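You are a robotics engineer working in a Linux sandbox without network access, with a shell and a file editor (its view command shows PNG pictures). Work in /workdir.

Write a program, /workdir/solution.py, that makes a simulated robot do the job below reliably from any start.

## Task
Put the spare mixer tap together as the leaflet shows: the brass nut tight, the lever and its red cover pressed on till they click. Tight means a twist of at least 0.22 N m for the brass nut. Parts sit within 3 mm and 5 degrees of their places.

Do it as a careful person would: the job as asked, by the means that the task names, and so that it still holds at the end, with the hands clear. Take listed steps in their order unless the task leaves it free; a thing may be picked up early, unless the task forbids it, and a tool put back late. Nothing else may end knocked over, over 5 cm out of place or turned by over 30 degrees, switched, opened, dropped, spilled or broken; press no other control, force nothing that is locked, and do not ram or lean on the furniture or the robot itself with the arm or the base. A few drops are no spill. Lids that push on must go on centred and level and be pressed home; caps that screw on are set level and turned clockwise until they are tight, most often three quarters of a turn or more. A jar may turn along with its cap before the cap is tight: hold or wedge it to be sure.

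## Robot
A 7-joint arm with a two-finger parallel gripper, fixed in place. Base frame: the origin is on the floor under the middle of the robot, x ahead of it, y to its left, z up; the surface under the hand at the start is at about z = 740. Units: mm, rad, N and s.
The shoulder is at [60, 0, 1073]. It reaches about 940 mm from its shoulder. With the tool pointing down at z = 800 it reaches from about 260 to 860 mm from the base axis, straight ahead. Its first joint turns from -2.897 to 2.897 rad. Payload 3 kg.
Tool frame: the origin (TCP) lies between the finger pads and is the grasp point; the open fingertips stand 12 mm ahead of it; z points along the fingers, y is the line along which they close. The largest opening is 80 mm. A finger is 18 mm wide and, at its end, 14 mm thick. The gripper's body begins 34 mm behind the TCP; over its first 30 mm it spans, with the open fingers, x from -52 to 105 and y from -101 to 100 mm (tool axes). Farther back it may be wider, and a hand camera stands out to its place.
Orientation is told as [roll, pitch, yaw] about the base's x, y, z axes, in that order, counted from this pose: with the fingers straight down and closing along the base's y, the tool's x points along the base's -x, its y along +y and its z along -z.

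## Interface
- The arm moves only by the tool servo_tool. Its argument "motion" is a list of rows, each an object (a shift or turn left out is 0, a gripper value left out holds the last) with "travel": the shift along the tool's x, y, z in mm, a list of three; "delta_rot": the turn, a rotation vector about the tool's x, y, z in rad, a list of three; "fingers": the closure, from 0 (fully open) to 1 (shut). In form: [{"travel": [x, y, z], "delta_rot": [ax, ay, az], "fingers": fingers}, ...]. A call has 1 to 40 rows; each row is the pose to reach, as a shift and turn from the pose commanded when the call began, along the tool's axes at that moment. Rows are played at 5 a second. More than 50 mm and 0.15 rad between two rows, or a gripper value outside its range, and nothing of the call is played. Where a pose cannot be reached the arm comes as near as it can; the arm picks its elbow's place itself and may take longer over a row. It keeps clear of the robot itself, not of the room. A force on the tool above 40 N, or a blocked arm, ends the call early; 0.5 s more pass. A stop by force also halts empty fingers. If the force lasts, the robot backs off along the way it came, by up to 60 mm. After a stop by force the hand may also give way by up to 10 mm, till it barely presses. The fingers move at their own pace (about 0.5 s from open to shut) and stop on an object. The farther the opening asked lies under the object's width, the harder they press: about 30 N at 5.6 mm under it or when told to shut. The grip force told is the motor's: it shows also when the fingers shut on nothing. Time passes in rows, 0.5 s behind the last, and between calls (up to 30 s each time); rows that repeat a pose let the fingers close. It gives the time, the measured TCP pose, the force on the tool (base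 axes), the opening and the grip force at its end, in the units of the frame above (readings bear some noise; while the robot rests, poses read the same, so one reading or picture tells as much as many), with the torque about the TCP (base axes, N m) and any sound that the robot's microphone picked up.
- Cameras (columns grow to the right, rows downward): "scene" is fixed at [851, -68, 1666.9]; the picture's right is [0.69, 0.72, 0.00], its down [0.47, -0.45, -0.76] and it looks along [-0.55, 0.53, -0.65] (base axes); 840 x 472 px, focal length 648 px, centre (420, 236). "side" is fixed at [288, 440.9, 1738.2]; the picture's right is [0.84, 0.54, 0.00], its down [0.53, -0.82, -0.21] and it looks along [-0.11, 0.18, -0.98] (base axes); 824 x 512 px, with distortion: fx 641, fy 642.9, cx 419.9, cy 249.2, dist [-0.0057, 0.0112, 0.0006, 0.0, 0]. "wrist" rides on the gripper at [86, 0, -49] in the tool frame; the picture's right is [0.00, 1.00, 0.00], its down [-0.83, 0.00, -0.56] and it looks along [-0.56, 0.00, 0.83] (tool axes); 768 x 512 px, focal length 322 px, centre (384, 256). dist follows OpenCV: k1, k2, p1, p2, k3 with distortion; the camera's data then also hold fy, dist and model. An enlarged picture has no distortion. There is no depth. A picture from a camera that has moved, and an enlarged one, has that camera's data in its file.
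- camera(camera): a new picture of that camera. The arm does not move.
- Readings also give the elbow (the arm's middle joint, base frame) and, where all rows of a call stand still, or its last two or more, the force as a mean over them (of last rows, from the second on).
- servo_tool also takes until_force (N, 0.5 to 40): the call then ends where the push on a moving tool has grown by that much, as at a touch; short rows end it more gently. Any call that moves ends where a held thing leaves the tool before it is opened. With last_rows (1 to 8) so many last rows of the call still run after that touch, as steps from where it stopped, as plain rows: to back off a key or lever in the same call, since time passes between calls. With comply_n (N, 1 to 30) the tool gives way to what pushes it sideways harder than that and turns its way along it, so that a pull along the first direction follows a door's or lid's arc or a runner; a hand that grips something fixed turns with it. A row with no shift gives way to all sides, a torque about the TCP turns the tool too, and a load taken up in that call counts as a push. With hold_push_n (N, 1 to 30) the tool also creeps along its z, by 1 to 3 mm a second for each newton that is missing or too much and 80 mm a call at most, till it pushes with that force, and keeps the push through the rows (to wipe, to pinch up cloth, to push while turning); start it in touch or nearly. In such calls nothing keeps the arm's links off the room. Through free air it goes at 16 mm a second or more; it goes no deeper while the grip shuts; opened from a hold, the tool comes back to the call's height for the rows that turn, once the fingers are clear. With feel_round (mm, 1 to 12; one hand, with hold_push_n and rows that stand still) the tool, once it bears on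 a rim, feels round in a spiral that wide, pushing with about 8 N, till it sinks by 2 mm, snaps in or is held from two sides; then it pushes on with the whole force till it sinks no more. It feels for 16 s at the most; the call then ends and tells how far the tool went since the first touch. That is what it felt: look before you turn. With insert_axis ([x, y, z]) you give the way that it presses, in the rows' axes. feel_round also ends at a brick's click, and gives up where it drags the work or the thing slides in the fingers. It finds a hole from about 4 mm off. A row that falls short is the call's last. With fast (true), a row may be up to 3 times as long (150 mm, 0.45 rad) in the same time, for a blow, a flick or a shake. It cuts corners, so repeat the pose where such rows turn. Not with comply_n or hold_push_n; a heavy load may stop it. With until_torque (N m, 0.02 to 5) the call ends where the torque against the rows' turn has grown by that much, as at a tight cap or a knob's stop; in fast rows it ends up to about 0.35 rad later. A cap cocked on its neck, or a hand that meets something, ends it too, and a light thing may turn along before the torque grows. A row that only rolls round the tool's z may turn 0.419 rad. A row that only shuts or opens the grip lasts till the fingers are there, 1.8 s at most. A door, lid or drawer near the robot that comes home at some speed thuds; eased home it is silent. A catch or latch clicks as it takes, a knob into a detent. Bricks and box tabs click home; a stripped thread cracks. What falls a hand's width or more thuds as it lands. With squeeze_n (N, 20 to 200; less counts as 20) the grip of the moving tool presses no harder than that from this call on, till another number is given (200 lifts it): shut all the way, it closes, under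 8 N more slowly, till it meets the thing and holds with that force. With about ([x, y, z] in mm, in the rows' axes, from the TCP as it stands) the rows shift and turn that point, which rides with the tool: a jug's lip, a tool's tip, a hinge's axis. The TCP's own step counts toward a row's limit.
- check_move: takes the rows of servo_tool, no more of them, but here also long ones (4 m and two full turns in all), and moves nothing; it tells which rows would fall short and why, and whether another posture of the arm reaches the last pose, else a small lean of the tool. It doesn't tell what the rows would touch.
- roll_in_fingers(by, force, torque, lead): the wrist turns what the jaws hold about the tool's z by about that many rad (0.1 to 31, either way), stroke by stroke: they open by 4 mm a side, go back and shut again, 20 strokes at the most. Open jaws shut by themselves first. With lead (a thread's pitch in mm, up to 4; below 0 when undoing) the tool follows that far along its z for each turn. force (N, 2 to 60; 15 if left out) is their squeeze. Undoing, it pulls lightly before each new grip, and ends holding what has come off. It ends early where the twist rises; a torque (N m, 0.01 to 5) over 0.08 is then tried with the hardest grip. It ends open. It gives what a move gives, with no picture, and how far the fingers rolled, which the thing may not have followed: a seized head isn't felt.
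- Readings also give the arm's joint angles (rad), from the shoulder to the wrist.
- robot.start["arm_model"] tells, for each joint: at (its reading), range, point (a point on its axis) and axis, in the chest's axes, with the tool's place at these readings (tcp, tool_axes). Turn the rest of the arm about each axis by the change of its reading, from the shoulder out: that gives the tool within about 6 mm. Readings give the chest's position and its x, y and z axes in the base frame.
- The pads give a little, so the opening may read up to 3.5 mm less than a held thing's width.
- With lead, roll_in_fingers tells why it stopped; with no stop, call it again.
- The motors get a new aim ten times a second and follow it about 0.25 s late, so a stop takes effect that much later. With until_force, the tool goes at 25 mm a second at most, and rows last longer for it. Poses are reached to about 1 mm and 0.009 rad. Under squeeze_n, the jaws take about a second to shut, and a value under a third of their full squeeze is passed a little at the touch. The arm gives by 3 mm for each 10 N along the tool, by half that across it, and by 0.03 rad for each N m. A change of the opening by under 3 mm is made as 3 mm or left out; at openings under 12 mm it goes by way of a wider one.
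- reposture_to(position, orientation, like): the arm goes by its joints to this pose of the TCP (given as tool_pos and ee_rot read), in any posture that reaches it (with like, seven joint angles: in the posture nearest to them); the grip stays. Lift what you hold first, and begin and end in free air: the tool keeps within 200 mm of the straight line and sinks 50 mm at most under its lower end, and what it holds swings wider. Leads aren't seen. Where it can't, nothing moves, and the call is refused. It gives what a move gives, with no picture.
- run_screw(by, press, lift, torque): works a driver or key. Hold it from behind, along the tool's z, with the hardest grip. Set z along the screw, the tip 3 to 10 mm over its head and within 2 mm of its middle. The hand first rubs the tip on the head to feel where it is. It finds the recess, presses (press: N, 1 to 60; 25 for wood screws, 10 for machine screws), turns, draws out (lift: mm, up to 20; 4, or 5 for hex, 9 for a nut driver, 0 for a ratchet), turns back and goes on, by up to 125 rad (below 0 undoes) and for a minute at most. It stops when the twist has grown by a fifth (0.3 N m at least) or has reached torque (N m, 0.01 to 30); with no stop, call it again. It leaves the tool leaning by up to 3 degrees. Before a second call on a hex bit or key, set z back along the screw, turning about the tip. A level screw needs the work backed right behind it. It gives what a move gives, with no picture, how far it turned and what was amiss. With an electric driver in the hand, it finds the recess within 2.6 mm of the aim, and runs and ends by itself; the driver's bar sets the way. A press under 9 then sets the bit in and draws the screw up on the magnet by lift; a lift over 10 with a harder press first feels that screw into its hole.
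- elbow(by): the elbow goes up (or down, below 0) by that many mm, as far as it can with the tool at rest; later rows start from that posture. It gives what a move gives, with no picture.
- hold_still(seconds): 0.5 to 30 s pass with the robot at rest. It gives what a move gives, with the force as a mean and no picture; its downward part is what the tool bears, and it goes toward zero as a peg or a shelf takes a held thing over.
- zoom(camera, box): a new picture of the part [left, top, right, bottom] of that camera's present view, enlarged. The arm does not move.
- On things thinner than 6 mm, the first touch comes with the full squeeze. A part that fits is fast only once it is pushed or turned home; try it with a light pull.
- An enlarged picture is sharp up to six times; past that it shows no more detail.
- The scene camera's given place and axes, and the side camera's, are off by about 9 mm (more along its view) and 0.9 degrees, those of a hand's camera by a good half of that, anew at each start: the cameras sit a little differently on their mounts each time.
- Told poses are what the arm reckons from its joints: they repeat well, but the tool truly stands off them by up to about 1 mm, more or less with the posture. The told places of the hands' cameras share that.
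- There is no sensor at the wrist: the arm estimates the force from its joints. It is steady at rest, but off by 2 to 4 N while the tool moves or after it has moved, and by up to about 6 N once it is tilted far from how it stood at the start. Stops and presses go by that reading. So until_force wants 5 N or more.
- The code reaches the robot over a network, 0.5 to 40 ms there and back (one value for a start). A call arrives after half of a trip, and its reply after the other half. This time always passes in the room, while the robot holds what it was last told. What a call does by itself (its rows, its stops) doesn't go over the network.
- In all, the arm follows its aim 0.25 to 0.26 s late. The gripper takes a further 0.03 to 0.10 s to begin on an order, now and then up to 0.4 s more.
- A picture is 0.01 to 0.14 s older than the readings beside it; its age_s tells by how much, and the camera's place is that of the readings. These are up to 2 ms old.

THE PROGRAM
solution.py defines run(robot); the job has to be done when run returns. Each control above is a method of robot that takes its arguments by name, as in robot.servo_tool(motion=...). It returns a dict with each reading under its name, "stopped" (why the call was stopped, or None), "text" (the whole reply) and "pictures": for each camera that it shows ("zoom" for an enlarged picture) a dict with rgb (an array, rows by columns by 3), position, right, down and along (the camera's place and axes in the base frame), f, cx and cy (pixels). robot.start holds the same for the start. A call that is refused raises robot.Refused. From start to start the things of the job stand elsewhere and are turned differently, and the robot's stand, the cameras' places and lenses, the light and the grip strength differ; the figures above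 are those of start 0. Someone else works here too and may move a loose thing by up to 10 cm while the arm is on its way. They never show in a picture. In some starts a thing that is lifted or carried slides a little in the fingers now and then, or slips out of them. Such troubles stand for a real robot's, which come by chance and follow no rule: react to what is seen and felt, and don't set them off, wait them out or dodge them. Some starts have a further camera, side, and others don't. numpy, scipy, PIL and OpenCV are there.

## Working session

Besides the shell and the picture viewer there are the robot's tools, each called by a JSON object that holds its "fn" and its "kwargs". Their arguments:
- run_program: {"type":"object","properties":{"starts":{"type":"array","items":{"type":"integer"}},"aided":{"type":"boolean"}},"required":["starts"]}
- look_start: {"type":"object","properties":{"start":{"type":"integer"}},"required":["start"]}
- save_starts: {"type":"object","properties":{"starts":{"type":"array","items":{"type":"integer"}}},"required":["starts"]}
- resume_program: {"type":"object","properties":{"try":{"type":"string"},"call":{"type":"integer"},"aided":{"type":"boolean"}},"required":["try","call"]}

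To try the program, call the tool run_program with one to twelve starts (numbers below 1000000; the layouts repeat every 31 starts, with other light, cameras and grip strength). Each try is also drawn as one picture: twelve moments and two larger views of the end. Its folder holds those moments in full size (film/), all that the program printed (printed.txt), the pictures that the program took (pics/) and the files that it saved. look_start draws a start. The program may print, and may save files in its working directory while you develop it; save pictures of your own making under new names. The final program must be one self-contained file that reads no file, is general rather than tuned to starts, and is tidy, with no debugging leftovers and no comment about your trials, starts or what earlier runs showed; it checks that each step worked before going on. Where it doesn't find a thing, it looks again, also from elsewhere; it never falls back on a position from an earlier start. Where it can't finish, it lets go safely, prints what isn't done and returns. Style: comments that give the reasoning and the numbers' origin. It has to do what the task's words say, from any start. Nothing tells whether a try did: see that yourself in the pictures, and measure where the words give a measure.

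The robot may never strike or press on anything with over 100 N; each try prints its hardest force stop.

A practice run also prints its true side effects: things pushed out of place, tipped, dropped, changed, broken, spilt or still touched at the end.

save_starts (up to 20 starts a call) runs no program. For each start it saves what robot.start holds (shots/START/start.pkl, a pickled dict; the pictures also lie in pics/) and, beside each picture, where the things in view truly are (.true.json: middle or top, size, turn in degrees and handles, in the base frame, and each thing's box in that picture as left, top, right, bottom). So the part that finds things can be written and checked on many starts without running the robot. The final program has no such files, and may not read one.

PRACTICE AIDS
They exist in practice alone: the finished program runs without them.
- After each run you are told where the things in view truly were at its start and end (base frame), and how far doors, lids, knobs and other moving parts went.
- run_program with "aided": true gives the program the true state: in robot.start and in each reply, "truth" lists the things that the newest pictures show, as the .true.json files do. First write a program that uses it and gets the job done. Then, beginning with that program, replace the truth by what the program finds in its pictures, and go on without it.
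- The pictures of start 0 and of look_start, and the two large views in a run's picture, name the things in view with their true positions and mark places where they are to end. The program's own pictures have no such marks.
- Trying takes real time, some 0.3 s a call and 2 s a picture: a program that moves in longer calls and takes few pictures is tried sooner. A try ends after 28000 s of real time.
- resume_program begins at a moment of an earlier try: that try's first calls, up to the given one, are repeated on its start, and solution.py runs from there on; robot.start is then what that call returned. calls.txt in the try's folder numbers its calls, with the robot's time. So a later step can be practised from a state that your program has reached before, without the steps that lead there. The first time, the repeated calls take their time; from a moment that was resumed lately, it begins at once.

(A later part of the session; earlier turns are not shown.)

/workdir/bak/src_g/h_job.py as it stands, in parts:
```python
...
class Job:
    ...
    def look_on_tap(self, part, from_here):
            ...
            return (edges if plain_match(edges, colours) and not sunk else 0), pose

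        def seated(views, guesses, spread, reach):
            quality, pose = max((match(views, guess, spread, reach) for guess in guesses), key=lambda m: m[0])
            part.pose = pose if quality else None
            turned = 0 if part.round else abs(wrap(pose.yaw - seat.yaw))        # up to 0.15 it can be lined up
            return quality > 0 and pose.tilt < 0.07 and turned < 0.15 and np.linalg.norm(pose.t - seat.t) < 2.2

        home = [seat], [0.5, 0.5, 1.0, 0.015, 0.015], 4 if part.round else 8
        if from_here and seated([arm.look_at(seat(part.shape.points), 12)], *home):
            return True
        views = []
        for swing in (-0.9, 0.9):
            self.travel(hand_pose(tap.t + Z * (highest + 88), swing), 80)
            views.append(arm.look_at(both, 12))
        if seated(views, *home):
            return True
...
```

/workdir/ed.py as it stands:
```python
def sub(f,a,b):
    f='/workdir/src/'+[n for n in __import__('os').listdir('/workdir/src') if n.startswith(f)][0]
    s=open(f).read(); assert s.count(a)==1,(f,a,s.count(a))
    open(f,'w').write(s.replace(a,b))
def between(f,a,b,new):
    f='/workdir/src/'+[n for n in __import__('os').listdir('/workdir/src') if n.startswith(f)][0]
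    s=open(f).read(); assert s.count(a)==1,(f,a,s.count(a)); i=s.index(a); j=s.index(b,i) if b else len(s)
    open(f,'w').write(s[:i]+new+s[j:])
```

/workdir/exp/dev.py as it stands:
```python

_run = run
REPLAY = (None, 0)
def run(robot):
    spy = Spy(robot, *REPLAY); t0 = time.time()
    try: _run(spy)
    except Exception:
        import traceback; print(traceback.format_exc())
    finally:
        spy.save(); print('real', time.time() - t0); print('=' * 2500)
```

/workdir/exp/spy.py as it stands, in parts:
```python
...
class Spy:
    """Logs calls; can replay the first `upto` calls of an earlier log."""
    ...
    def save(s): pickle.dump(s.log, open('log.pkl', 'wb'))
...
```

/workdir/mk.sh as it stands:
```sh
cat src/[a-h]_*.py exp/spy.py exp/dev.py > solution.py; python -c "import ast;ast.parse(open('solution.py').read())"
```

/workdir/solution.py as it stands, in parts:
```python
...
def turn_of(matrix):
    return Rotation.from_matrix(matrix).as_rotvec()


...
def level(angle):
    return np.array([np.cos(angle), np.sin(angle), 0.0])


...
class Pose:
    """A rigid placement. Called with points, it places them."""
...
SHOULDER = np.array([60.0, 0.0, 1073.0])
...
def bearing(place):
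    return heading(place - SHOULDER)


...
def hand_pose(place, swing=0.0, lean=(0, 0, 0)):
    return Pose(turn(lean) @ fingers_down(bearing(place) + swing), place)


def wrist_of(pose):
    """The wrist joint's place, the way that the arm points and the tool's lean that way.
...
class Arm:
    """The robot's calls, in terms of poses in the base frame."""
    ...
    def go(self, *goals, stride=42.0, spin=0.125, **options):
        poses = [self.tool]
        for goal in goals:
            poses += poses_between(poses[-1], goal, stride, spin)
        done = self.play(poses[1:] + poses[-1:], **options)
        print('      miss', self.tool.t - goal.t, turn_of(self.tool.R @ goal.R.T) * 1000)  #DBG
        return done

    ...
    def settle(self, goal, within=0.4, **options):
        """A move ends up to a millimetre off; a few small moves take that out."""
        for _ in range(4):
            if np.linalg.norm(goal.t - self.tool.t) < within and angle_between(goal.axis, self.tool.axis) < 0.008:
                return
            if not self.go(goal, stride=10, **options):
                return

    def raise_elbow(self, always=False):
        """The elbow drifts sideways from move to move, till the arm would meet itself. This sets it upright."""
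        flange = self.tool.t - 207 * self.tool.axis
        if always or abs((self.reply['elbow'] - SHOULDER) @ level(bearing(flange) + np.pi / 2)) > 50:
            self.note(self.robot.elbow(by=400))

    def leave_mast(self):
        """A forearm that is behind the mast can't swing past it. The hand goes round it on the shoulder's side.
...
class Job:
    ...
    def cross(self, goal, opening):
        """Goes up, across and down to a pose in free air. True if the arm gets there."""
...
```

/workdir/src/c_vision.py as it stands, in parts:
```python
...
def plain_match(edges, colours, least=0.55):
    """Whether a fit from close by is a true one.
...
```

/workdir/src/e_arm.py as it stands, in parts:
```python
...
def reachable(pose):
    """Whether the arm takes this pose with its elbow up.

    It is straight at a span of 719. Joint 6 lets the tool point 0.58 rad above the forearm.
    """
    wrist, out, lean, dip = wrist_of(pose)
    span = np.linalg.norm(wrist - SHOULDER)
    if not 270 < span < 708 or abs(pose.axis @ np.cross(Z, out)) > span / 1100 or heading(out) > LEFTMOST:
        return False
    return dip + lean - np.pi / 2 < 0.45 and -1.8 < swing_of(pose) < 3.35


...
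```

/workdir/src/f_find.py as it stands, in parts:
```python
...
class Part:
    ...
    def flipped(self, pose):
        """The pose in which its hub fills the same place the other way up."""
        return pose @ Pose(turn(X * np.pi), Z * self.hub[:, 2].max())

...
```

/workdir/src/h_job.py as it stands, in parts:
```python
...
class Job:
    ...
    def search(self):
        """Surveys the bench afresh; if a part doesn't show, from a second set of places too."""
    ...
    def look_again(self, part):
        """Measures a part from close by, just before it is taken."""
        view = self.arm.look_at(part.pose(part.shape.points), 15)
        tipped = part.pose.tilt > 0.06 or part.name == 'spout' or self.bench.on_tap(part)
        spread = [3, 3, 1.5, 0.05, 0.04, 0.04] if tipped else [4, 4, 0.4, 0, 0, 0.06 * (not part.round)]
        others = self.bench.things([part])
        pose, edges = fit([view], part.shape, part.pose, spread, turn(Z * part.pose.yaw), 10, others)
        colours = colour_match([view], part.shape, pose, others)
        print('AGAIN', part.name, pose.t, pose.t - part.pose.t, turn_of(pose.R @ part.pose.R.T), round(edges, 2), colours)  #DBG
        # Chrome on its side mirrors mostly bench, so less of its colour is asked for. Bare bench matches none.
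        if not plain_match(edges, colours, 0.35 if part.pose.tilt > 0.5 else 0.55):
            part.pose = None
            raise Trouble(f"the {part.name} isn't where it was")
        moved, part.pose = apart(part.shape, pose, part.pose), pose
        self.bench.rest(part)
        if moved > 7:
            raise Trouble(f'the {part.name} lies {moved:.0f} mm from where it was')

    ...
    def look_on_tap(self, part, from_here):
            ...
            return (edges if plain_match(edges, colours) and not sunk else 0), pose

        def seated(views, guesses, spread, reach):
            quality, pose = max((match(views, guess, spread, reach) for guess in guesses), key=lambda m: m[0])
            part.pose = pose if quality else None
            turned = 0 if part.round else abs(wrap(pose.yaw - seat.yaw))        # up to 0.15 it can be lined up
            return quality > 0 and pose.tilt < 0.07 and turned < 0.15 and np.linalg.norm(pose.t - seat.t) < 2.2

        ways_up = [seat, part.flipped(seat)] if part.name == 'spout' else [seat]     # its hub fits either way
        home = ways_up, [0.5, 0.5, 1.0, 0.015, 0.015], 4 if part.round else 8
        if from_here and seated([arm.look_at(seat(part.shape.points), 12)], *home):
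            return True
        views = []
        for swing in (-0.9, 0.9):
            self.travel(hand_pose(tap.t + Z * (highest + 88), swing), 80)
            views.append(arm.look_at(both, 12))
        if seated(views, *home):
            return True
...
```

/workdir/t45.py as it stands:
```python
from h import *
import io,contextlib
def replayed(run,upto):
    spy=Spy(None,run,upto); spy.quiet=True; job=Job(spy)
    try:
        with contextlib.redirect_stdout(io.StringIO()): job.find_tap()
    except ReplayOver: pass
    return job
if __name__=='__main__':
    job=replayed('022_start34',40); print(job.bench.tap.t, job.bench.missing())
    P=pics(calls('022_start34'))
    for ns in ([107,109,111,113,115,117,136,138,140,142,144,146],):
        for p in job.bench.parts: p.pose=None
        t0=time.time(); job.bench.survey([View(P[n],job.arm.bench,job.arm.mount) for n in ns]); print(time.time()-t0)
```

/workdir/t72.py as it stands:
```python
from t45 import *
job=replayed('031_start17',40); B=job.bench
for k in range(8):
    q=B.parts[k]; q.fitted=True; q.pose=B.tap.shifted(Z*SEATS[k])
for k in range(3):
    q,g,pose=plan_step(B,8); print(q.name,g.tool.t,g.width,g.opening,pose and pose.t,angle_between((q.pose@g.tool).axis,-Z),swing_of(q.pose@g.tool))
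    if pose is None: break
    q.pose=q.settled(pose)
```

```bash
cd /workdir && cat > exp/e41.py <<'E'

def run(robot):
    spy = Spy(robot); arm = Arm(spy); arm.leave_mast()
    b = bearing(arm.tool.t)
    def at(span, lean, z, side=0.0):
        lo, hi = 600, 1000
        for _ in range(30):
            r = (lo + hi) / 2
            p = hand_pose(SHOULDER * X + level(b) * r + Z * z, 3.1, np.cross(level(b), Z) * lean + level(b) * side)
            if np.linalg.norm(wrist_of(p)[0] - SHOULDER) > span: hi = r
            else: lo = r
        return p
    arm.go(hand_pose(SHOULDER * X + level(b) * 600 + Z * 1100, 3.1)); arm.raise_elbow(True)
    for lean, side in ((0.6, 0), (0.6, 0.25), (0.2, 0)):
        for span in (708, 712, 715, 717):
            g = at(span, lean, 1040, side)
            arm.go(g @ Pose(t=Z * -45), stride=20); arm.raise_elbow(True)
            print('SPAN', span, lean, side, np.linalg.norm((g.t - SHOULDER)[:2]))
            arm.go(g @ Pose(t=Z * -3), stride=5, spin=0.05, until_force=6); arm.settle(g, 0.6, until_force=6)
            print('RES', arm.tool.t - g.t, turn_of(arm.tool.R @ g.R.T) * 1000, arm.reply['joint angles'], arm.stopped)
    spy.save(); print('=' * 2500)
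E
cp solution.py bak/solution_031.py; cat src/[a-h]_*.py exp/spy.py exp/e41.py > solution.py
```

```text
(no output)
```

{"fn": "run_program", "kwargs": {"starts": [3]}}

```text
start 3: the program ran to its end; ended at 96 s after 59 calls; force stops 0; side effects: none; picture: runs/032_start3/film.png
truly, at the start (base frame, mm): base seal middle [478.0, 79.0, 762.0], turned -102.0 degrees; plinth ring middle [659.0, -356.0, 747.0], turned 169.0 degrees; slip ring middle [566.0, 61.0, 762.0], turned -102.0 degrees; swivel spout middle [568.0, 152.0, 797.0], turned 168.0 degrees; slip ring middle [654.0, 42.0, 762.0], turned -102.0 degrees; tap cartridge middle [414.0, -131.0, 774.0], turned -37.0 degrees; dome cover middle [508.0, -83.0, 758.0], turned 38.0 degrees; brass nut middle [591.0, -271.0, 748.0], turned -61.0 degrees; spare tap lever middle [441.0, -343.0, 758.0], turned -101.0 degrees; screw cover middle [535.0, -207.0, 746.0], turned -78.0 degrees; rail knob middle [578.0, 305.0, 752.0], turned -90.0 degrees; rail knob middle [578.0, 245.0, 752.0], turned -90.0 degrees; cutlery pot middle [673.0, 275.0, 787.0], turned -90.0 degrees; tap parts board middle [575.0, 105.0, 766.0], turned -102.0 degrees; rack base middle [623.0, 510.0, 755.0], turned -90.0 degrees
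truly, at the end (base frame, mm): base seal middle [478.0, 79.0, 762.0], turned -102.0 degrees; plinth ring middle [659.0, -356.0, 747.0], turned 169.0 degrees; slip ring middle [566.0, 61.0, 762.0], turned -102.0 degrees; swivel spout middle [568.0, 152.0, 797.0], turned 168.0 degrees; slip ring middle [654.0, 42.0, 762.0], turned -102.0 degrees; tap cartridge middle [414.0, -131.0, 774.0], turned -37.0 degrees; dome cover middle [508.0, -83.0, 758.0], turned 38.0 degrees; brass nut middle [591.0, -271.0, 748.0], turned -61.0 degrees; spare tap lever middle [441.0, -343.0, 758.0], turned -101.0 degrees; screw cover middle [535.0, -207.0, 746.0], turned -78.0 degrees; rack base middle [623.0, 510.0, 755.0], turned -90.0 degrees; rail post middle [743.0, 728.0, 828.0], turned -90.0 degrees; plate peg middle [698.0, 728.0, 795.0], turned -90.0 degrees; cloth rail middle [758.0, 435.0, 747.0], turned -90.0 degrees; plate peg middle [653.0, 728.0, 795.0], turned -90.0 degrees; rack leaflet middle [937.0, 510.0, 873.0], turned -90.0 degrees
==================================================================================================================================================================================================================================================================================================================================================================================================================================================================================================================================================================================================================================================================================================================================================================================================================================================================================================================================================================================================================================================================================================================================================================================================================================================================================================================================================================================================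=================================================================================================================================================================================================================================================================================================================================================================================================================================================================================================================================================================================================================================================================================================================================================================================================================================================================================================================================================================================================================================================================================================================================================================================================
```

```bash
cd /workdir && sh mk.sh; grep -E "SPAN|RES|until_force" runs/032_start3/printed.txt | cut -c1-200
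```

```text
SPAN 708 0.6 0 892.00076200068
  [6] t16.5 12 until_force=6 [742.9 570.4 1041.9] [-0.026 0.6 -2.49] F[1.4 0.3 -0.1] T[0.09 0.12 0.01] w80.0/0.1 
  [7] t17.5 2 until_force=6 [743.8 572.4 1040.0] [-0.026 0.602 -2.499] F[2.2 -0.4 0.1] T[0.02 0.15 0.21] w80.0/0.1 
  [8] t18.4 2 until_force=6 [744.5 571.7 1040.0] [-0.036 0.597 -2.504] F[1.2 0.2 -0.1] T[0.0 0.11 0.07] w80.0/0.1 
RES [ 0.12 -0.39  0.  ] [ 3.56  5.67 -4.03] [0.717, 0.997, -0.045, 0.822, 0.054, 0.724, -3.115] None
SPAN 712 0.6 0 896.0319560021162
  [11] t23.9 12 until_force=6 [745.6 573.4 1042.2] [-0.033 0.595 -2.496] F[0.6 0.3 -1.1] T[0.21 -0.01 0.15] w80.0/0.0 
  [12] t24.9 2 until_force=6 [747.8 574.7 1040.2] [-0.024 0.598 -2.491] F[1.9 0.0 -1.3] T[0.19 -0.06 0.08] w80.0/0.0 
RES [0.32 0.03 0.2 ] [-3.77 -1.09  2.21] [0.73, 1.04, -0.077, 0.745, 0.08, 0.761, -3.129] None
SPAN 715 0.6 0 899.0551199764013
  [15] t30.4 12 until_force=6 [748.5 575.5 1042.3] [-0.033 0.599 -2.496] F[1.6 -0.7 -0.3] T[0.25 0.12 0.15] w80.0/0.2 
  [16] t31.3 2 until_force=6 [748.8 576.3 1040.0] [-0.033 0.599 -2.496] F[1.6 0.1 0.1] T[0.03 0.1 0.13] w80.0/0.1 
  [17] t32.2 2 until_force=6 [750.2 576.8 1040.4] [-0.024 0.602 -2.49] F[1.9 0.2 -0.5] T[0.12 0.16 0.17] w80.0/0.0 
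RES [0.4  0.19 0.4 ] [-1.35 -4.28  3.21] [0.721, 1.073, -0.061, 0.684, 0.063, 0.782, -3.122] None
SPAN 717 0.6 0 901.0704543441534
  [20] t37.7 12 until_force=6 [749.5 576.0 1042.9] [-0.033 0.597 -2.498] F[1.8 0.2 0.2] T[-0.01 0.0 0.05] w80.0/0.1 
  [21] t38.7 2 until_force=6 [751.5 577.9 1039.7] [-0.033 0.597 -2.498] F[1.8 0.1 -0.2] T[0.03 0.05 0.21] w80.0/0.1 
RES [ 0.16 -0.   -0.3 ] [1.56 4.19 0.28] [0.71, 1.11, -0.042, 0.618, 0.052, 0.817, -3.117] None
SPAN 708 0.6 0.25 890.0467451661825
  [24] t44.2 12 until_force=6 [742.6 568.8 1042.2] [-0.31 0.574 -2.579] F[1.0 -1.0 0.1] T[0.21 -0.03 0.12] w80.0/0.0 
  [25] t45.1 2 until_force=6 [742.4 571.3 1039.8] [-0.316 0.581 -2.583] F[1.6 -0.1 0.0] T[0.16 0.01 0.27] w80.0/0.1 
  [26] t46.0 2 until_force=6 [743.1 570.9 1040.0] [-0.307 0.587 -2.578] F[1.4 0.4 -0.5] T[0.15 0.05 0.14] w80.0/0.0 
RES [0.21 0.07 0.  ] [ 0.7  -7.2   0.33] [0.613, 0.993, 0.106, 0.836, 0.26, 0.731, -3.297] None
SPAN 712 0.6 0.25 894.078541174531
  [29] t51.6 12 until_force=6 [745.1 571.9 1042.4] [-0.311 0.576 -2.58] F[2.5 -1.0 -0.1] T[0.17 0.05 0.31] w80.0/0.1 
  [30] t52.5 2 until_force=6 [746.1 573.9 1040.8] [-0.307 0.588 -2.586] F[1.7 -0.3 -0.7] T[0.12 -0.06 0.14] w80.0/0.0 
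  [31] t53.4 2 until_force=6 [745.8 572.8 1039.4] [-0.312 0.576 -2.58] F[0.8 0.6 -0.7] T[0.09 -0.06 0.16] w80.0/0.1 
  [32] t54.4 2 until_force=6 [745.9 573.7 1040.0] [-0.316 0.583 -2.583] F[0.1 0.0 -1.3] T[0.17 -0.11 0.04] w80.0/0.1 
RES [-0.08  0.28  0.  ] [4.92 0.18 0.28] [0.607, 1.033, 0.124, 0.764, 0.241, 0.764, -3.281] None
SPAN 715 0.6 0.25 897.1021521836518
  [35] t59.9 12 until_force=6 [747.2 573.8 1042.7] [-0.304 0.581 -2.576] F[2.2 -0.1 -0.8] T[0.17 0.04 0.15] w80.0/0.1 
  [36] t60.8 2 until_force=6 [748.2 575.0 1039.7] [-0.313 0.578 -2.581] F[1.8 -0.1 -0.8] T[0.21 -0.02 0.23] w80.0/0.1 
RES [-0.1  -0.36 -0.3 ] [0.14 3.09 0.63] [0.607, 1.07, 0.133, 0.7, 0.216, 0.796, -3.266] None
SPAN 717 0.6 0.25 899.1177815943956
  [39] t66.3 12 until_force=6 [748.7 575.8 1042.4] [-0.312 0.581 -2.581] F[2.8 0.7 -0.1] T[0.21 0.08 0.29] w80.0/0.0 
  [40] t67.2 2 until_force=6 [750.0 576.3 1040.4] [-0.312 0.581 -2.581] F[2.0 0.5 -1.0] T[0.3 -0.02 0.14] w80.0/0.1 
RES [ 0.16 -0.35  0.4 ] [1.03 0.1  0.09] [0.621, 1.096, 0.101, 0.649, 0.246, 0.819, -3.271] None
SPAN 708 0.2 0 818.7755156308413
  [43] t73.2 12 until_force=6 [687.9 524.8 1042.9] [-0.005 0.201 -2.486] F[0.2 -0.1 -2.0] T[0.03 0.04 -0.06] w80.0/0.2 
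  [44] t74.1 2 until_force=6 [688.3 525.5 1040.1] [-0.014 0.195 -2.485] F[-0.5 -0.6 -1.6] T[0.18 -0.13 -0.07] w80.0/0.1 
RES [0.1  0.38 0.1 ] [1.39 7.15 3.86] [0.712, 0.915, -0.035, 0.805, 0.035, 1.227, -3.114] None
SPAN 712 0.2 0 822.8709634393452
  [47] t79.6 12 until_force=6 [691.2 527.8 1043.4] [-0.007 0.204 -2.489] F[1.8 0.6 -0.8] T[0.06 0.28 -0.01] w80.0/0.1 
  [48] t80.5 2 until_force=6 [691.2 527.7 1039.9] [-0.007 0.204 -2.489] F[1.0 1.3 -0.4] T[-0.02 0.07 0.11] w80.0/0.0 
RES [-0.14 -0.05 -0.1 ] [ 1.43 -4.17 -1.52] [0.707, 0.934, -0.023, 0.771, 0.017, 1.232, -3.105] None
SPAN 715 0.2 0 825.9418237954377
  [51] t86.0 12 until_force=6 [692.8 529.4 1043.1] [-0.007 0.202 -2.487] F[2.2 0.4 -0.5] T[0.07 0.14 0.13] w80.0/0.0 
  [52] t87.0 2 until_force=6 [694.3 529.8 1040.2] [-0.007 0.202 -2.487] F[1.0 0.9 -0.9] T[0.0 0.1 -0.01] w80.0/0.1 
  [53] t87.9 2 until_force=6 [693.2 530.4 1040.3] [-0.016 0.199 -2.489] F[1.4 1.1 -0.8] T[0.03 0.18 -0.03] w80.0/0.0 
  [54] t88.8 2 until_force=6 [693.6 529.4 1039.3] [-0.007 0.202 -2.487] F[0.4 0.7 -1.5] T[0.01 -0.02 0.02] w80.0/0.0 
  [55] t89.8 2 until_force=6 [693.6 529.3 1040.3] [-0.007 0.202 -2.487] F[0.7 0.8 -1.6] T[0.02 0.0 0.03] w80.0/0.1 
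RES [-0.1  -0.42  0.3 ] [ 0.21 -2.58  0.49] [0.7, 0.969, -0.007, 0.709, 0.005, 1.262, -3.101] None
SPAN 717 0.2 0 827.9887225478886
  [58] t95.4 12 until_force=6 [696.6 531.1 1042.9] [-0.012 0.197 -2.494] F[1.4 0.9 -0.6] T[-0.01 0.14 0.02] w80.0/0.0 
  [59] t96.4 2 until_force=6 [694.9 530.9 1040.4] [-0.003 0.201 -2.485] F[1.0 0.1 0.6] T[0.04 0.16 0.1] w80.0/0.1 
RES [-0.37 -0.13  0.4 ] [-3.5  -4.17  1.69] [0.698, 1.002, -0.003, 0.649, -0.002, 1.29, -3.101] None
```

```bash
cd /workdir && export OMP_NUM_THREADS=1 && python - <<'E'
import sys; sys.path.insert(0,'/workdir')
from ed import *
sub('e',"270 < span < 708","270 < span < 716")
E
mc(){ (python t75.py 1 0 3 4 1 5 8 10 > /tmp/a.txt 2>&1 &  python t75.py 2 7 9 12 13 14 15 6 > /tmp/b.txt 2>&1; wait); cat /tmp/a.txt /tmp/b.txt > /tmp/$1.txt; wc -l /tmp/$1.txt; grep -c EARLYFAIL /tmp/$1.txt; grep -c LATEFAIL /tmp/$1.txt; }
mc new; grep FAIL /tmp/new.txt | sort -k2,2; python t72.py
```

```text
141 /tmp/new.txt
3
8
10 brass nut rs875 at[163. 120.] yaw-3.1: early w50 lean0.79 LATEFAIL
9 brass nut rs873 at[230. 155.] yaw-2.8: EARLYFAIL LATEFAIL
1 red cover rs855 at[199. 174.] yaw0.6: early w18 lean0.39 LATEFAIL
10 red cover rs881 at[161. 128.] yaw-1.5: EARLYFAIL LATEFAIL
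12 red cover rs874 at[263. 167.] yaw-3.1: early w18 lean0.65 LATEFAIL
5 red cover rs853 at[ 85. 161.] yaw1.1: early w18 lean0.39 LATEFAIL
5 red cover rs877 at[136. 171.] yaw1.7: EARLYFAIL LATEFAIL
8 red cover rs857 at[181. 134.] yaw0.1: early w18 lean0.39 LATEFAIL
lever [-60.67   1.9   32.43] 17.8 33.8 [ 536.89 -457.06  740.  ] 0.268103853882399 1.141609138427051
lever [ 0.  0. 18.] 43 59 None 2.8285528463622635e-06 0.9744953989805504
```

```bash
cd /workdir && grep -H "^SEAT spout" runs/031*/printed.txt | sed 's/runs.031_start//; s/.printed.txt//' | cut -c1-130
```

```text
156:SEAT spout 1 [-0.08  0.36 -0.2 ] [ 0.38 -0.09 -0.67] 0.66 0.7312835454940796
156:SEAT spout 1 [ 0.   -0.   55.37] [-179.94    0.62   -1.85] 0.65 0.7656083703041077
157:SEAT spout 1 [ 0.12 -0.4  -0.09] [ 0.03 -1.28  0.71] 0.61 0.803363561630249
157:SEAT spout 1 [-0.47 -0.31 55.42] [179.8   -0.78   1.54] 0.57 0.7282057404518127
158:SEAT spout 1 [-0.45 -0.15 -0.21] [-1.55 -0.1  -0.34] 0.65 0.8414896726608276
158:SEAT spout 1 [-0.42  0.56 55.5 ] [   0.82 -179.83    1.71] 0.54 0.7107658386230469
16:SEAT spout 1 [-0.03 -0.02  0.21] [-1.28 -1.32 -0.18] 0.67 0.8284255862236023
16:SEAT spout 1 [-0.61  0.52 55.59] [ 126.16 -128.39    1.77] 0.55 0.7380632162094116
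17:SEAT spout 1 [0.   0.1  0.53] [-1.69 -0.16 -0.03] 0.67 0.8312172889709473
17:SEAT spout 1 [-0.18  0.18 54.48] [  0.14 179.8   -0.44] 0.46 0.6613426804542542
18:SEAT spout 1 [0.11 0.21 0.28] [-0.61 -0.84  0.25] 0.54 0.8281847834587097
18:SEAT spout 1 [-0.4   0.53 55.46] [-126.32  127.98   -2.27] 0.55 0.662500262260437
18:SEAT spout 2 [ 0.15  0.15 -0.03] [-0.46 -0.8  -0.41] 0.57 0.8255152702331543
18:SEAT spout 2 [-0.26  0.38 55.06] [-122.63  130.87   -0.94] 0.48 0.6742961406707764
19:SEAT spout 1 [ 0.   -0.43  0.16] [-0.12 -0.96 -0.27] 0.62 0.7972009181976318
19:SEAT spout 1 [-0.41 -0.27 55.48] [179.64  -0.69   1.51] 0.57 0.7531272172927856
20:SEAT spout 1 [0.28 0.26 0.17] [-1.25 -1.17 -0.57] 0.7 0.831813633441925
20:SEAT spout 1 [-0.31  0.72 55.56] [-125.71  128.31   -1.83] 0.54 0.6704232692718506
```

```bash
cd /workdir && grep -H "^AGAIN spout" runs/02[3-9]*/printed.txt runs/031*/printed.txt | python -c "
import sys
L=[]
for l in sys.stdin:
    t=l.split(']')[-1].split(); L.append((float(t[1]) if t[1]!='None' else -1,float(t[0]),l.split('/')[1]))
L.sort(); print(len(L))
for c,e,r in L[:30]: print(round(c,2),e,r,end=' | ')
"; echo; grep -H "^SEAT spout" runs/02[3-9]*/printed.txt | python -c "
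import sys
L=[]
for l in sys.stdin:
    t=l.split(']')[-1].split(); L.append((float(t[1]) if t[1]!='None' else -1,float(t[0]),l.split('/')[1],l.split()[2]))
L.sort(); print(len(L))
for c,e,r,n in L[:20]: print(round(c,2),e,r,n,end=' | ')
"; echo; grep "spout" runs/029_start136/printed.txt | grep -v FOUND | cut -c1-170
```

```text
95
0.35 0.27 028_start106 | 0.44 0.42 029_start136 | 0.44 0.49 028_start103 | 0.62 0.48 029_start136 | 0.66 0.63 028_start106 | 0.68 0.62 029_start137 | 0.8 0.72 027_start93 | 0.8 0.74 028_start93 | 0.82 0.68 027_start124 | 0.82 0.64 029_start155 | 0.83 0.69 023_start62 | 0.89 0.66 024_start95 | 0.9 0.51 031_start20 | 0.9 0.62 027_start126 | 0.91 0.73 028_start130 | 0.91 0.59 029_start137 | 0.91 0.8 024_start99 | 0.92 0.66 031_start157 | 0.92 0.82 027_start99 | 0.93 0.79 028_start132 | 0.93 0.67 031_start20 | 0.93 0.57 024_start5 | 0.94 0.57 031_start156 | 0.94 0.67 027_start105 | 0.94 0.63 029_start137 | 0.94 0.5 023_start63 | 0.94 0.7 024_start103 | 0.94 0.78 023_start6 | 0.94 0.7 028_start106 | 0.94 0.57 024_start94 | 
58
0.1 0.18 029_start137 2 | 0.1 0.17 029_start137 2 | 0.11 0.21 029_start137 2 | 0.12 0.2 029_start137 2 | 0.13 0.24 029_start137 2 | 0.13 0.2 029_start137 2 | 0.15 0.19 029_start137 2 | 0.15 0.2 029_start137 2 | 0.15 0.19 029_start137 2 | 0.15 0.18 029_start137 2 | 0.16 0.17 029_start137 2 | 0.17 0.19 029_start137 2 | 0.18 0.18 029_start137 2 | 0.7 0.71 027_start126 1 | 0.72 0.63 028_start132 1 | 0.73 0.68 029_start137 1 | 0.73 0.43 023_start5 1 | 0.73 0.43 029_start136 1 | 0.73 0.62 028_start128 1 | 0.73 0.64 027_start125 1 | 
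===== 3 spout [  5.07 382.19 767.49] [-61.39  -5.02  41.24] 35.6
AGAIN spout [-156.99  630.81  767.51] [ 0.09  1.07 -0.42] [ 0.05  0.04 -0.01] 0.61 0.9675978422164917
TROUBLE forced drop spout 15 20 [-249.86 -234.03   94.43]
TROUBLE the spout slipped in the fingers
WAYS spout [(0.44, 0.18, [-90.0, 405.0, 802.0])]
===== 3 spout mount [ 0.  0. 48.] 71
AGAIN spout [-44.67 454.56 746.2 ] [ 1.03  0.9  -0.35] [ 0.   -0.   -0.01] 0.42 0.43617838621139526
TROUBLE the spout isn't where it was
WAYS spout [(0.45, 0.18, [-90.0, 405.0, 801.0])]
===== 3 spout mount [ 0.  0. 48.] 71
AGAIN spout [-44.85 454.63 746.93] [0.2  1.01 0.54] [0.   0.01 0.01] 0.48 0.6169354319572449
HELD spout [-0.65  0.05  0.3 ] [-0.17 -0.72 -1.89] 0.53
HELD spout [-0.57  0.09  0.31] [-0.24 -0.64  9.72] 0.55
ENTRY spout 107.93069000891307 [-1.2 -0.9 -1.5]
DOWN spout 43.23366111560449 [-0.8  0.9  1.4]
SEAT spout 1 [0.27 0.41 0.55] [-0.27  0.62 -0.59] 0.43 0.7300119996070862
```

```bash
cd /workdir && grep -H "^AGAIN" runs/02[3-9]*/printed.txt runs/031*/printed.txt | python -c "
import sys,re
L=[]
for l in sys.stdin:
    t=l.split(']')[-1].split(); L.append((float(t[1]) if t[1]!='None' else -1,float(t[0]),l.split('/')[1],re.search(r'AGAIN ([a-z ]*)',l)[1]))
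L.sort(); print(len(L))
for c,e,r,n in L:
    if .36<e<.66 and c<.85: print(round(c,2),e,r,n)
"
```

```text
830
-1 0.5 029_start135 plinth ring 
0.21 0.52 029_start135 plinth ring 
0.44 0.42 029_start136 spout 
0.44 0.49 028_start103 spout 
0.5 0.48 028_start129 lever 
0.5 0.48 028_start129 lever 
0.51 0.47 028_start129 lever 
0.51 0.46 028_start129 lever 
0.51 0.48 028_start129 lever 
0.51 0.48 028_start129 lever 
0.51 0.48 028_start129 lever 
0.51 0.49 028_start129 lever 
0.51 0.46 028_start129 lever 
0.51 0.48 028_start129 lever 
0.6 0.47 027_start107 lever 
0.62 0.48 029_start136 spout 
0.66 0.63 028_start106 spout 
0.68 0.62 029_start137 spout 
0.79 0.59 028_start129 lever 
0.82 0.64 029_start155 spout 
0.82 0.44 027_start93 base seal 
0.83 0.44 027_start93 base seal 
0.83 0.6 023_start45 lever 
0.83 0.44 027_start93 base seal 
0.83 0.48 027_start93 base seal 
0.84 0.65 031_start156 lever 
0.84 0.45 027_start93 base seal 
0.84 0.61 023_start63 lever 
0.84 0.65 031_start20 lever 
0.84 0.47 027_start93 base seal 
```

```bash
cd /workdir && export OMP_NUM_THREADS=1 && python - <<'E'
import sys; sys.path.insert(0,'/workdir')
from ed import *
sub('h',"""        # Chrome on its side mirrors mostly bench, so less of its colour is asked for. Bare bench matches none.
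        if not plain_match(edges, colours, 0.35 if part.pose.tilt > 0.5 else 0.55):""","""        # An upright part shows 0.8 of its colour or more. Chrome on its side mirrors mostly bench, and shows half.
        if not plain_match(edges, colours, 0.35 if part.pose.tilt > 0.5 else 0.7):""")
sub('h',"""        ways_up = [seat, part.flipped(seat)] if part.name == 'spout' else [seat]     # its hub fits either way
        home = ways_up, [0.5""","""        home = [seat], [0.5""")
E
sh mk.sh
```

```text
(no output)
```

{"fn": "run_program", "kwargs": {"starts": [17,48,169,168,164,165,162,161]}}

```text
start 17: the program ran to its end; ended at 546 s after 285 calls; force stops 0; side effects: none; picture: runs/033_start17/film.png
truly, at the start (base frame, mm): base seal middle [529.0, -120.0, 762.0], turned -101.0 degrees; plinth ring middle [589.0, -518.0, 747.0], turned 42.0 degrees; slip ring middle [618.0, -136.0, 762.0], turned -101.0 degrees; swivel spout middle [525.0, 6.0, 771.0], turned -164.0 degrees; slip ring middle [706.0, -153.0, 762.0], turned -101.0 degrees; tap cartridge middle [439.0, -513.0, 774.0], turned -33.0 degrees; dome cover middle [564.0, -390.0, 758.0], turned 24.0 degrees; brass nut middle [784.0, -291.0, 748.0], turned 170.0 degrees; spare tap lever middle [741.0, -524.0, 758.0], turned 23.0 degrees; screw cover middle [415.0, -359.0, 746.0], turned 175.0 degrees
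truly, at the end (base frame, mm): base seal middle [618.0, -281.0, 754.0], turned -112.0 degrees; plinth ring middle [618.0, -279.0, 764.0], turned 60.0 degrees; slip ring middle [617.0, -280.0, 774.0], turned -120.0 degrees; swivel spout middle [618.0, -206.0, 819.0], turned -90.0 degrees; slip ring middle [618.0, -279.0, 835.0], turned 68.0 degrees; tap cartridge middle [618.0, -280.0, 859.0], turned -7.0 degrees; dome cover middle [618.0, -280.0, 856.0], turned 72.0 degrees; brass nut middle [618.0, -280.0, 855.0], turned 138.0 degrees; spare tap lever middle [618.0, -242.0, 895.0], turned -90.0 degrees; screw cover middle [618.0, -280.0, 908.0], turned -168.0 degrees; tap parts board middle [626.0, -92.0, 766.0], turned -101.0 degrees; tap leaflet middle [937.0, -280.0, 873.0], turned -90.0 degrees
================================================================================================================================================================================================================================================================================================================================================================================================================================================================================================================================================================================================================================================================================================================================================================================================================================================================================================================================================================================================================================================================================================================================================================================================================================================================================================================================================================================================================================================================================================================================================================================================================================================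===================================================================================================================================================================================================================================================================================================================================================================================================================================================================================================================================================================================================================================================================================================================================================================================================================================================================================================================================================

start 48: the program ran to its end; ended at 699 s after 346 calls; force stops 0; side effects: none; picture: runs/033_start48/film.png
truly, at the start (base frame, mm): base seal middle [529.0, -120.0, 762.0], turned -101.0 degrees; plinth ring middle [589.0, -517.0, 747.0], turned 42.0 degrees; slip ring middle [618.0, -136.0, 762.0], turned -101.0 degrees; swivel spout middle [525.0, 6.0, 771.0], turned -164.0 degrees; slip ring middle [706.0, -153.0, 762.0], turned -101.0 degrees; tap cartridge middle [439.0, -513.0, 774.0], turned -33.0 degrees; dome cover middle [564.0, -390.0, 758.0], turned 25.0 degrees; brass nut middle [784.0, -291.0, 748.0], turned 170.0 degrees; spare tap lever middle [741.0, -524.0, 758.0], turned 23.0 degrees; screw cover middle [415.0, -358.0, 746.0], turned 175.0 degrees; rail knob middle [578.0, 155.0, 752.0], turned -90.0 degrees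; rail knob middle [578.0, 95.0, 752.0], turned -90.0 degrees; cutlery pot middle [673.0, 125.0, 787.0], turned -90.0 degrees
truly, at the end (base frame, mm): base seal middle [618.0, -280.0, 755.0], turned -109.0 degrees; plinth ring middle [618.0, -280.0, 764.0], turned 61.0 degrees; slip ring middle [618.0, -280.0, 774.0], turned -119.0 degrees; swivel spout middle [618.0, -206.0, 819.0], turned -90.0 degrees; slip ring middle [618.0, -279.0, 835.0], turned 68.0 degrees; tap cartridge middle [618.0, -280.0, 859.0], turned -6.0 degrees; dome cover middle [618.0, -279.0, 856.0], turned 66.0 degrees; brass nut middle [618.0, -280.0, 855.0], turned 135.0 degrees; spare tap lever middle [618.0, -242.0, 895.0], turned -90.0 degrees; screw cover middle [618.0, -280.0, 908.0], turned -167.0 degrees; tap parts board middle [626.0, -92.0, 766.0], turned -101.0 degrees; tap leaflet middle [937.0, -280.0, 873.0], turned -90.0 degrees
==================================================================================================================================================================================================================================================================================================================================================================================================================================================================================================================================================================================================================================================================================================================================================================================================================================================================================================================================================================================================================================================================================================================================================================================================================================================================================================================================================================================================================================================================================================================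=================================================================================================================================================================================================================================================================================================================================================================================================================================================================================================================================================================================================================================================================================================================================================================================================================================================================================================================================================================================================================================================================================

start 169: the program ran to its end; ended at 579 s after 290 calls; force stops 0; side effects: none; picture: runs/033_start169/film.png
truly, at the start (base frame, mm): base seal middle [565.0, 104.0, 762.0], turned -93.0 degrees; plinth ring middle [732.0, -129.0, 747.0], turned 90.0 degrees; slip ring middle [655.0, 100.0, 762.0], turned -93.0 degrees; swivel spout middle [699.0, 236.0, 779.0], turned -145.0 degrees; slip ring middle [745.0, 95.0, 762.0], turned -93.0 degrees; tap cartridge middle [603.0, -301.0, 774.0], turned -113.0 degrees; dome cover middle [751.0, -1.0, 758.0], turned 87.0 degrees; brass nut middle [693.0, -292.0, 748.0], turned -61.0 degrees; spare tap lever middle [902.0, -251.0, 758.0], turned 153.0 degrees; screw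 cover middle [511.0, -120.0, 746.0], turned 170.0 degrees
truly, at the end (base frame, mm): base seal middle [618.0, -30.0, 754.0], turned -108.0 degrees; plinth ring middle [618.0, -30.0, 764.0], turned 94.0 degrees; slip ring middle [618.0, -31.0, 774.0], turned 129.0 degrees; swivel spout middle [618.0, 44.0, 819.0], turned -90.0 degrees; slip ring middle [618.0, -29.0, 835.0], turned -133.0 degrees; tap cartridge middle [618.0, -30.0, 859.0], turned -86.0 degrees; dome cover middle [618.0, -30.0, 856.0], turned 115.0 degrees; brass nut middle [618.0, -30.0, 855.0], turned -61.0 degrees; spare tap lever middle [618.0, 8.0, 895.0], turned -90.0 degrees; screw cover middle [618.0, -30.0, 908.0], turned -180.0 degrees; tap parts board middle [657.0, 145.0, 766.0], turned -93.0 degrees; tap leaflet middle [927.0, 40.0, 873.0], turned -89.0 degrees
==================================================================================================================================================================================================================================================================================================================================================================================================================================================================================================================================================================================================================================================================================================================================================================================================================================================================================================================================================================================================================================================================================================================================================================================================================================================================================================================================================================================================================================================================================================================================================================================================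=================================================================================================================================================================================================================================================================================================================================================================================================================================================================================================================================================================================================================================================================================================================================================================================================================================================================================================================================================================================================

start 168: the program ran to its end; ended at 714 s after 337 calls; force stops 1, the hardest at 40 N; side effects: none; picture: runs/033_start168/film.png
truly, at the start (base frame, mm): base seal middle [285.0, 604.0, 762.0], turned -55.0 degrees; plinth ring middle [591.0, 466.0, 747.0], turned -125.0 degrees; slip ring middle [358.0, 656.0, 762.0], turned -55.0 degrees; swivel spout middle [300.0, 847.0, 760.0], turned -135.0 degrees; slip ring middle [432.0, 708.0, 762.0], turned -55.0 degrees; tap cartridge middle [691.0, 270.0, 774.0], turned 14.0 degrees; dome cover middle [408.0, 335.0, 758.0], turned -34.0 degrees; brass nut middle [553.0, 573.0, 748.0], turned 130.0 degrees; spare tap lever middle [752.0, 358.0, 758.0], turned -5.0 degrees; screw cover middle [432.0, 260.0, 746.0], turned -38.0 degrees
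truly, at the end (base frame, mm): base seal middle [458.0, 487.0, 754.0], turned -71.0 degrees; plinth ring middle [458.0, 487.0, 764.0], turned -117.0 degrees; slip ring middle [459.0, 487.0, 774.0], turned -73.0 degrees; swivel spout middle [406.0, 539.0, 819.0], turned -45.0 degrees; slip ring middle [458.0, 487.0, 835.0], turned -64.0 degrees; tap cartridge middle [458.0, 486.0, 859.0], turned 42.0 degrees; dome cover middle [458.0, 487.0, 856.0], turned -28.0 degrees; brass nut middle [458.0, 486.0, 855.0], turned 84.0 degrees; spare tap lever middle [431.0, 512.0, 895.0], turned -44.0 degrees; screw cover middle [458.0, 486.0, 908.0], turned -24.0 degrees; tap leaflet middle [684.0, 712.0, 873.0], turned -45.0 degrees; tap parts board middle [333.0, 693.0, 766.0], turned -55.0 degrees
============================================================================================================================================================================================================================================================================================================================================================================================================================================================================================================================================================================================================================================================================================================================================================================================================================================================================================================================================================================================================================================================================================================================================================================================================================================================================================================================================================================================================================================================================================================================================================================================================================================================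=======================================================================================================================================================================================================================================================================================================================================================================================================================================================================================================================================================================================================================================================================================================================================================================================================================================================================================================================================

start 164: the program ran to its end; ended at 886 s after 408 calls; force stops 0; side effects: none; picture: runs/033_start164/film.png
truly, at the start (base frame, mm): base seal middle [26.0, 540.0, 762.0], turned -7.0 degrees; plinth ring middle [355.0, 762.0, 747.0], turned 138.0 degrees; slip ring middle [37.0, 629.0, 762.0], turned -7.0 degrees; swivel spout middle [-54.0, 624.0, 797.0], turned -97.0 degrees; slip ring middle [48.0, 719.0, 762.0], turned -7.0 degrees; tap cartridge middle [147.0, 704.0, 774.0], turned -174.0 degrees; dome cover middle [258.0, 765.0, 758.0], turned -64.0 degrees; brass nut middle [200.0, 472.0, 748.0], turned -168.0 degrees; spare tap lever middle [459.0, 633.0, 758.0], turned 97.0 degrees; screw cover middle [540.0, 727.0, 746.0], turned -26.0 degrees; tap parts board middle [-8.0, 635.0, 766.0], turned -7.0 degrees
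truly, at the end (base frame, mm): base seal middle [230.0, 618.0, 754.0], turned 102.0 degrees; plinth ring middle [230.0, 618.0, 764.0], turned 145.0 degrees; slip ring middle [231.0, 618.0, 774.0], turned -104.0 degrees; swivel spout middle [156.0, 618.0, 819.0], turned 0.0 degrees; slip ring middle [230.0, 618.0, 835.0], turned -73.0 degrees; tap cartridge middle [230.0, 618.0, 859.0], turned -9.0 degrees; dome cover middle [230.0, 618.0, 856.0], turned -92.0 degrees; brass nut middle [230.0, 618.0, 855.0], turned 172.0 degrees; spare tap lever middle [193.0, 618.0, 895.0], turned 0.0 degrees; screw cover middle [230.0, 618.0, 908.0], turned -17.0 degrees; tap leaflet middle [230.0, 937.0, 873.0], turned 0.0 degrees; tap parts board middle [-8.0, 635.0, 766.0], turned -7.0 degrees
===================================================================================================================================================================================================================================================================================================================================================================================================================================================================================================================================================================================================================================================================================================================================================================================================================================================================================================================================================================================================================================================================================================================================================================================================================================================================================================================================================================================================================================================================================================================================================================================================================================================================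================================================================================================================================================================================================================================================================================================================================================================================================================================================================================================================================================================================================================================================================================================================================================================================================================================================================================================================================

start 165: the program ran to its end; ended at 629 s after 312 calls; force stops 0; side effects: none; picture: runs/033_start165/film.png
truly, at the start (base frame, mm): base seal middle [97.0, 583.0, 762.0], turned -9.0 degrees; plinth ring middle [479.0, 673.0, 747.0], turned 3.0 degrees; slip ring middle [110.0, 672.0, 762.0], turned -9.0 degrees; swivel spout middle [-19.0, 625.0, 779.0], turned 74.0 degrees; slip ring middle [123.0, 761.0, 762.0], turned -9.0 degrees; tap cartridge middle [274.0, 832.0, 774.0], turned -85.0 degrees; dome cover middle [382.0, 734.0, 758.0], turned -157.0 degrees; brass nut middle [601.0, 562.0, 748.0], turned -6.0 degrees; spare tap lever middle [255.0, 539.0, 758.0], turned -43.0 degrees; screw cover middle [201.0, 837.0, 746.0], turned -63.0 degrees; tap parts board middle [66.0, 679.0, 766.0], turned -9.0 degrees; rail knob middle [-95.0, 628.0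, 752.0], turned 0.0 degrees; rail knob middle [-155.0, 628.0, 752.0], turned 0.0 degrees; cutlery pot middle [-125.0, 723.0, 787.0], turned 0.0 degrees
truly, at the end (base frame, mm): plinth ring middle [280.0, 668.0, 764.0], turned 15.0 degrees; slip ring middle [281.0, 668.0, 774.0], turned -65.0 degrees; swivel spout middle [206.0, 668.0, 819.0], turned 0.0 degrees; slip ring middle [280.0, 668.0, 835.0], turned 169.0 degrees; tap cartridge middle [281.0, 668.0, 859.0], turned -88.0 degrees; dome cover middle [280.0, 668.0, 856.0], turned -152.0 degrees; brass nut middle [280.0, 668.0, 855.0], turned 2.0 degrees; spare tap lever middle [243.0, 667.0, 895.0], turned 1.0 degrees; screw cover middle [281.0, 668.0, 908.0], turned 150.0 degrees; tap parts board middle [66.0, 679.0, 766.0], turned -9.0 degrees; tap leaflet middle [280.0, 987.0, 873.0], turned 0.0 degrees
==========================================================================================================================================================================================================================================================================================================================================================================================================================================================================================================================================================================================================================================================================================================================================================================================================================================================================================================================================================================================================================================================================================================================================================================================================================================================================================================================================================================================================================================================================================================================================================================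=========================================================================================================================================================================================================================================================================================================================================================================================================================================================================================================================================================================================================================================================================================================================================================================================================================================================================================================================================================================================================================

start 162: the program ran to its end; ended at 722 s after 332 calls; force stops 0; side effects: none; picture: runs/033_start162/film.png
truly, at the start (base frame, mm): base seal middle [310.0, 495.0, 762.0], turned -32.0 degrees; plinth ring middle [724.0, 373.0, 747.0], turned 129.0 degrees; slip ring middle [358.0, 571.0, 762.0], turned -32.0 degrees; swivel spout middle [246.0, 581.0, 786.0], turned 76.0 degrees; slip ring middle [406.0, 647.0, 762.0], turned -32.0 degrees; tap cartridge middle [562.0, 193.0, 774.0], turned -18.0 degrees; dome cover middle [650.0, 454.0, 758.0], turned -67.0 degrees; brass nut middle [580.0, 565.0, 748.0], turned 67.0 degrees; spare tap lever middle [568.0, 352.0, 758.0], turned 116.0 degrees; screw cover middle [772.0, 465.0, 746.0], turned 113.0 degrees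; tap parts board middle [320.0, 595.0, 766.0], turned -32.0 degrees
truly, at the end (base frame, mm): base seal middle [458.0, 486.0, 754.0], turned -135.0 degrees; plinth ring middle [458.0, 486.0, 764.0], turned 158.0 degrees; slip ring middle [459.0, 486.0, 774.0], turned -169.0 degrees; swivel spout middle [406.0, 539.0, 819.0], turned -45.0 degrees; slip ring middle [458.0, 487.0, 835.0], turned 160.0 degrees; tap cartridge middle [458.0, 486.0, 859.0], turned 10.0 degrees; dome cover middle [458.0, 487.0, 856.0], turned -55.0 degrees; brass nut middle [458.0, 486.0, 855.0], turned 34.0 degrees; spare tap lever middle [431.0, 513.0, 895.0], turned -45.0 degrees; screw cover middle [458.0, 486.0, 908.0], turned 133.0 degrees; tap parts board middle [320.0, 595.0, 766.0], turned -32.0 degrees; tap leaflet middle [684.0, 712.0, 873.0], turned -45.0 degrees
======================================================================================================================================================================================================================================================================================================================================================================================================================================================================================================================================================================================================================================================================================================================================================================================================================================================================================================================================================================================================================================================================================================================================================================================================================================================================================================================================================================================================================================================================================================================================================================================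=============================================================================================================================================================================================================================================================================================================================================================================================================================================================================================================================================================================================================================================================================================================================================================================================================================================================================================================================================================================================================

start 161: the program ran to its end; ended at 622 s after 305 calls; force stops 0; side effects: none; picture: runs/033_start161/film.png
truly, at the start (base frame, mm): base seal middle [83.0, 575.0, 762.0], turned -4.0 degrees; plinth ring middle [306.0, 482.0, 747.0], turned -133.0 degrees; slip ring middle [89.0, 665.0, 762.0], turned -4.0 degrees; swivel spout middle [296.0, 476.0, 771.0], turned 172.0 degrees; slip ring middle [96.0, 754.0, 762.0], turned -4.0 degrees; tap cartridge middle [416.0, 721.0, 774.0], turned 47.0 degrees; dome cover middle [329.0, 371.0, 758.0], turned 129.0 degrees; brass nut middle [213.0, 727.0, 748.0], turned -105.0 degrees; spare tap lever middle [435.0, 588.0, 758.0], turned 7.0 degrees; screw cover middle [526.0, 713.0, 746.0], turned 141.0 degrees; tap parts board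 middle [45.0, 668.0, 766.0], turned -4.0 degrees; rail knob middle [-145.0, 578.0, 752.0], turned 0.0 degrees
truly, at the end (base frame, mm): base seal middle [230.0, 618.0, 754.0], turned -20.0 degrees; plinth ring middle [230.0, 617.0, 764.0], turned 108.0 degrees; slip ring middle [231.0, 618.0, 774.0], turned -19.0 degrees; swivel spout middle [156.0, 618.0, 819.0], turned 0.0 degrees; slip ring middle [229.0, 618.0, 835.0], turned -22.0 degrees; tap cartridge middle [231.0, 618.0, 859.0], turned 53.0 degrees; dome cover middle [230.0, 618.0, 856.0], turned 150.0 degrees; brass nut middle [230.0, 618.0, 855.0], turned 67.0 degrees; spare tap lever middle [193.0, 617.0, 895.0], turned 1.0 degrees; screw cover middle [231.0, 618.0, 908.0], turned 154.0 degrees; tap parts board middle [45.0, 668.0, 766.0], turned -4.0 degrees; tap leaflet middle [270.0, 936.0, 873.0], turned 0.0 degrees
======================================================================================================================================================================================================================================================================================================================================================================================================================================================================================================================================================================================================================================================================================================================================================================================================================================================================================================================================================================================================================================================================================================================================================================================================================================================================================================================================================================================================================================================================================================================================================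=============================================================================================================================================================================================================================================================================================================================================================================================================================================================================================================================================================================================================================================================================================================================================================================================================================================================================================================================================================================================================================================
```

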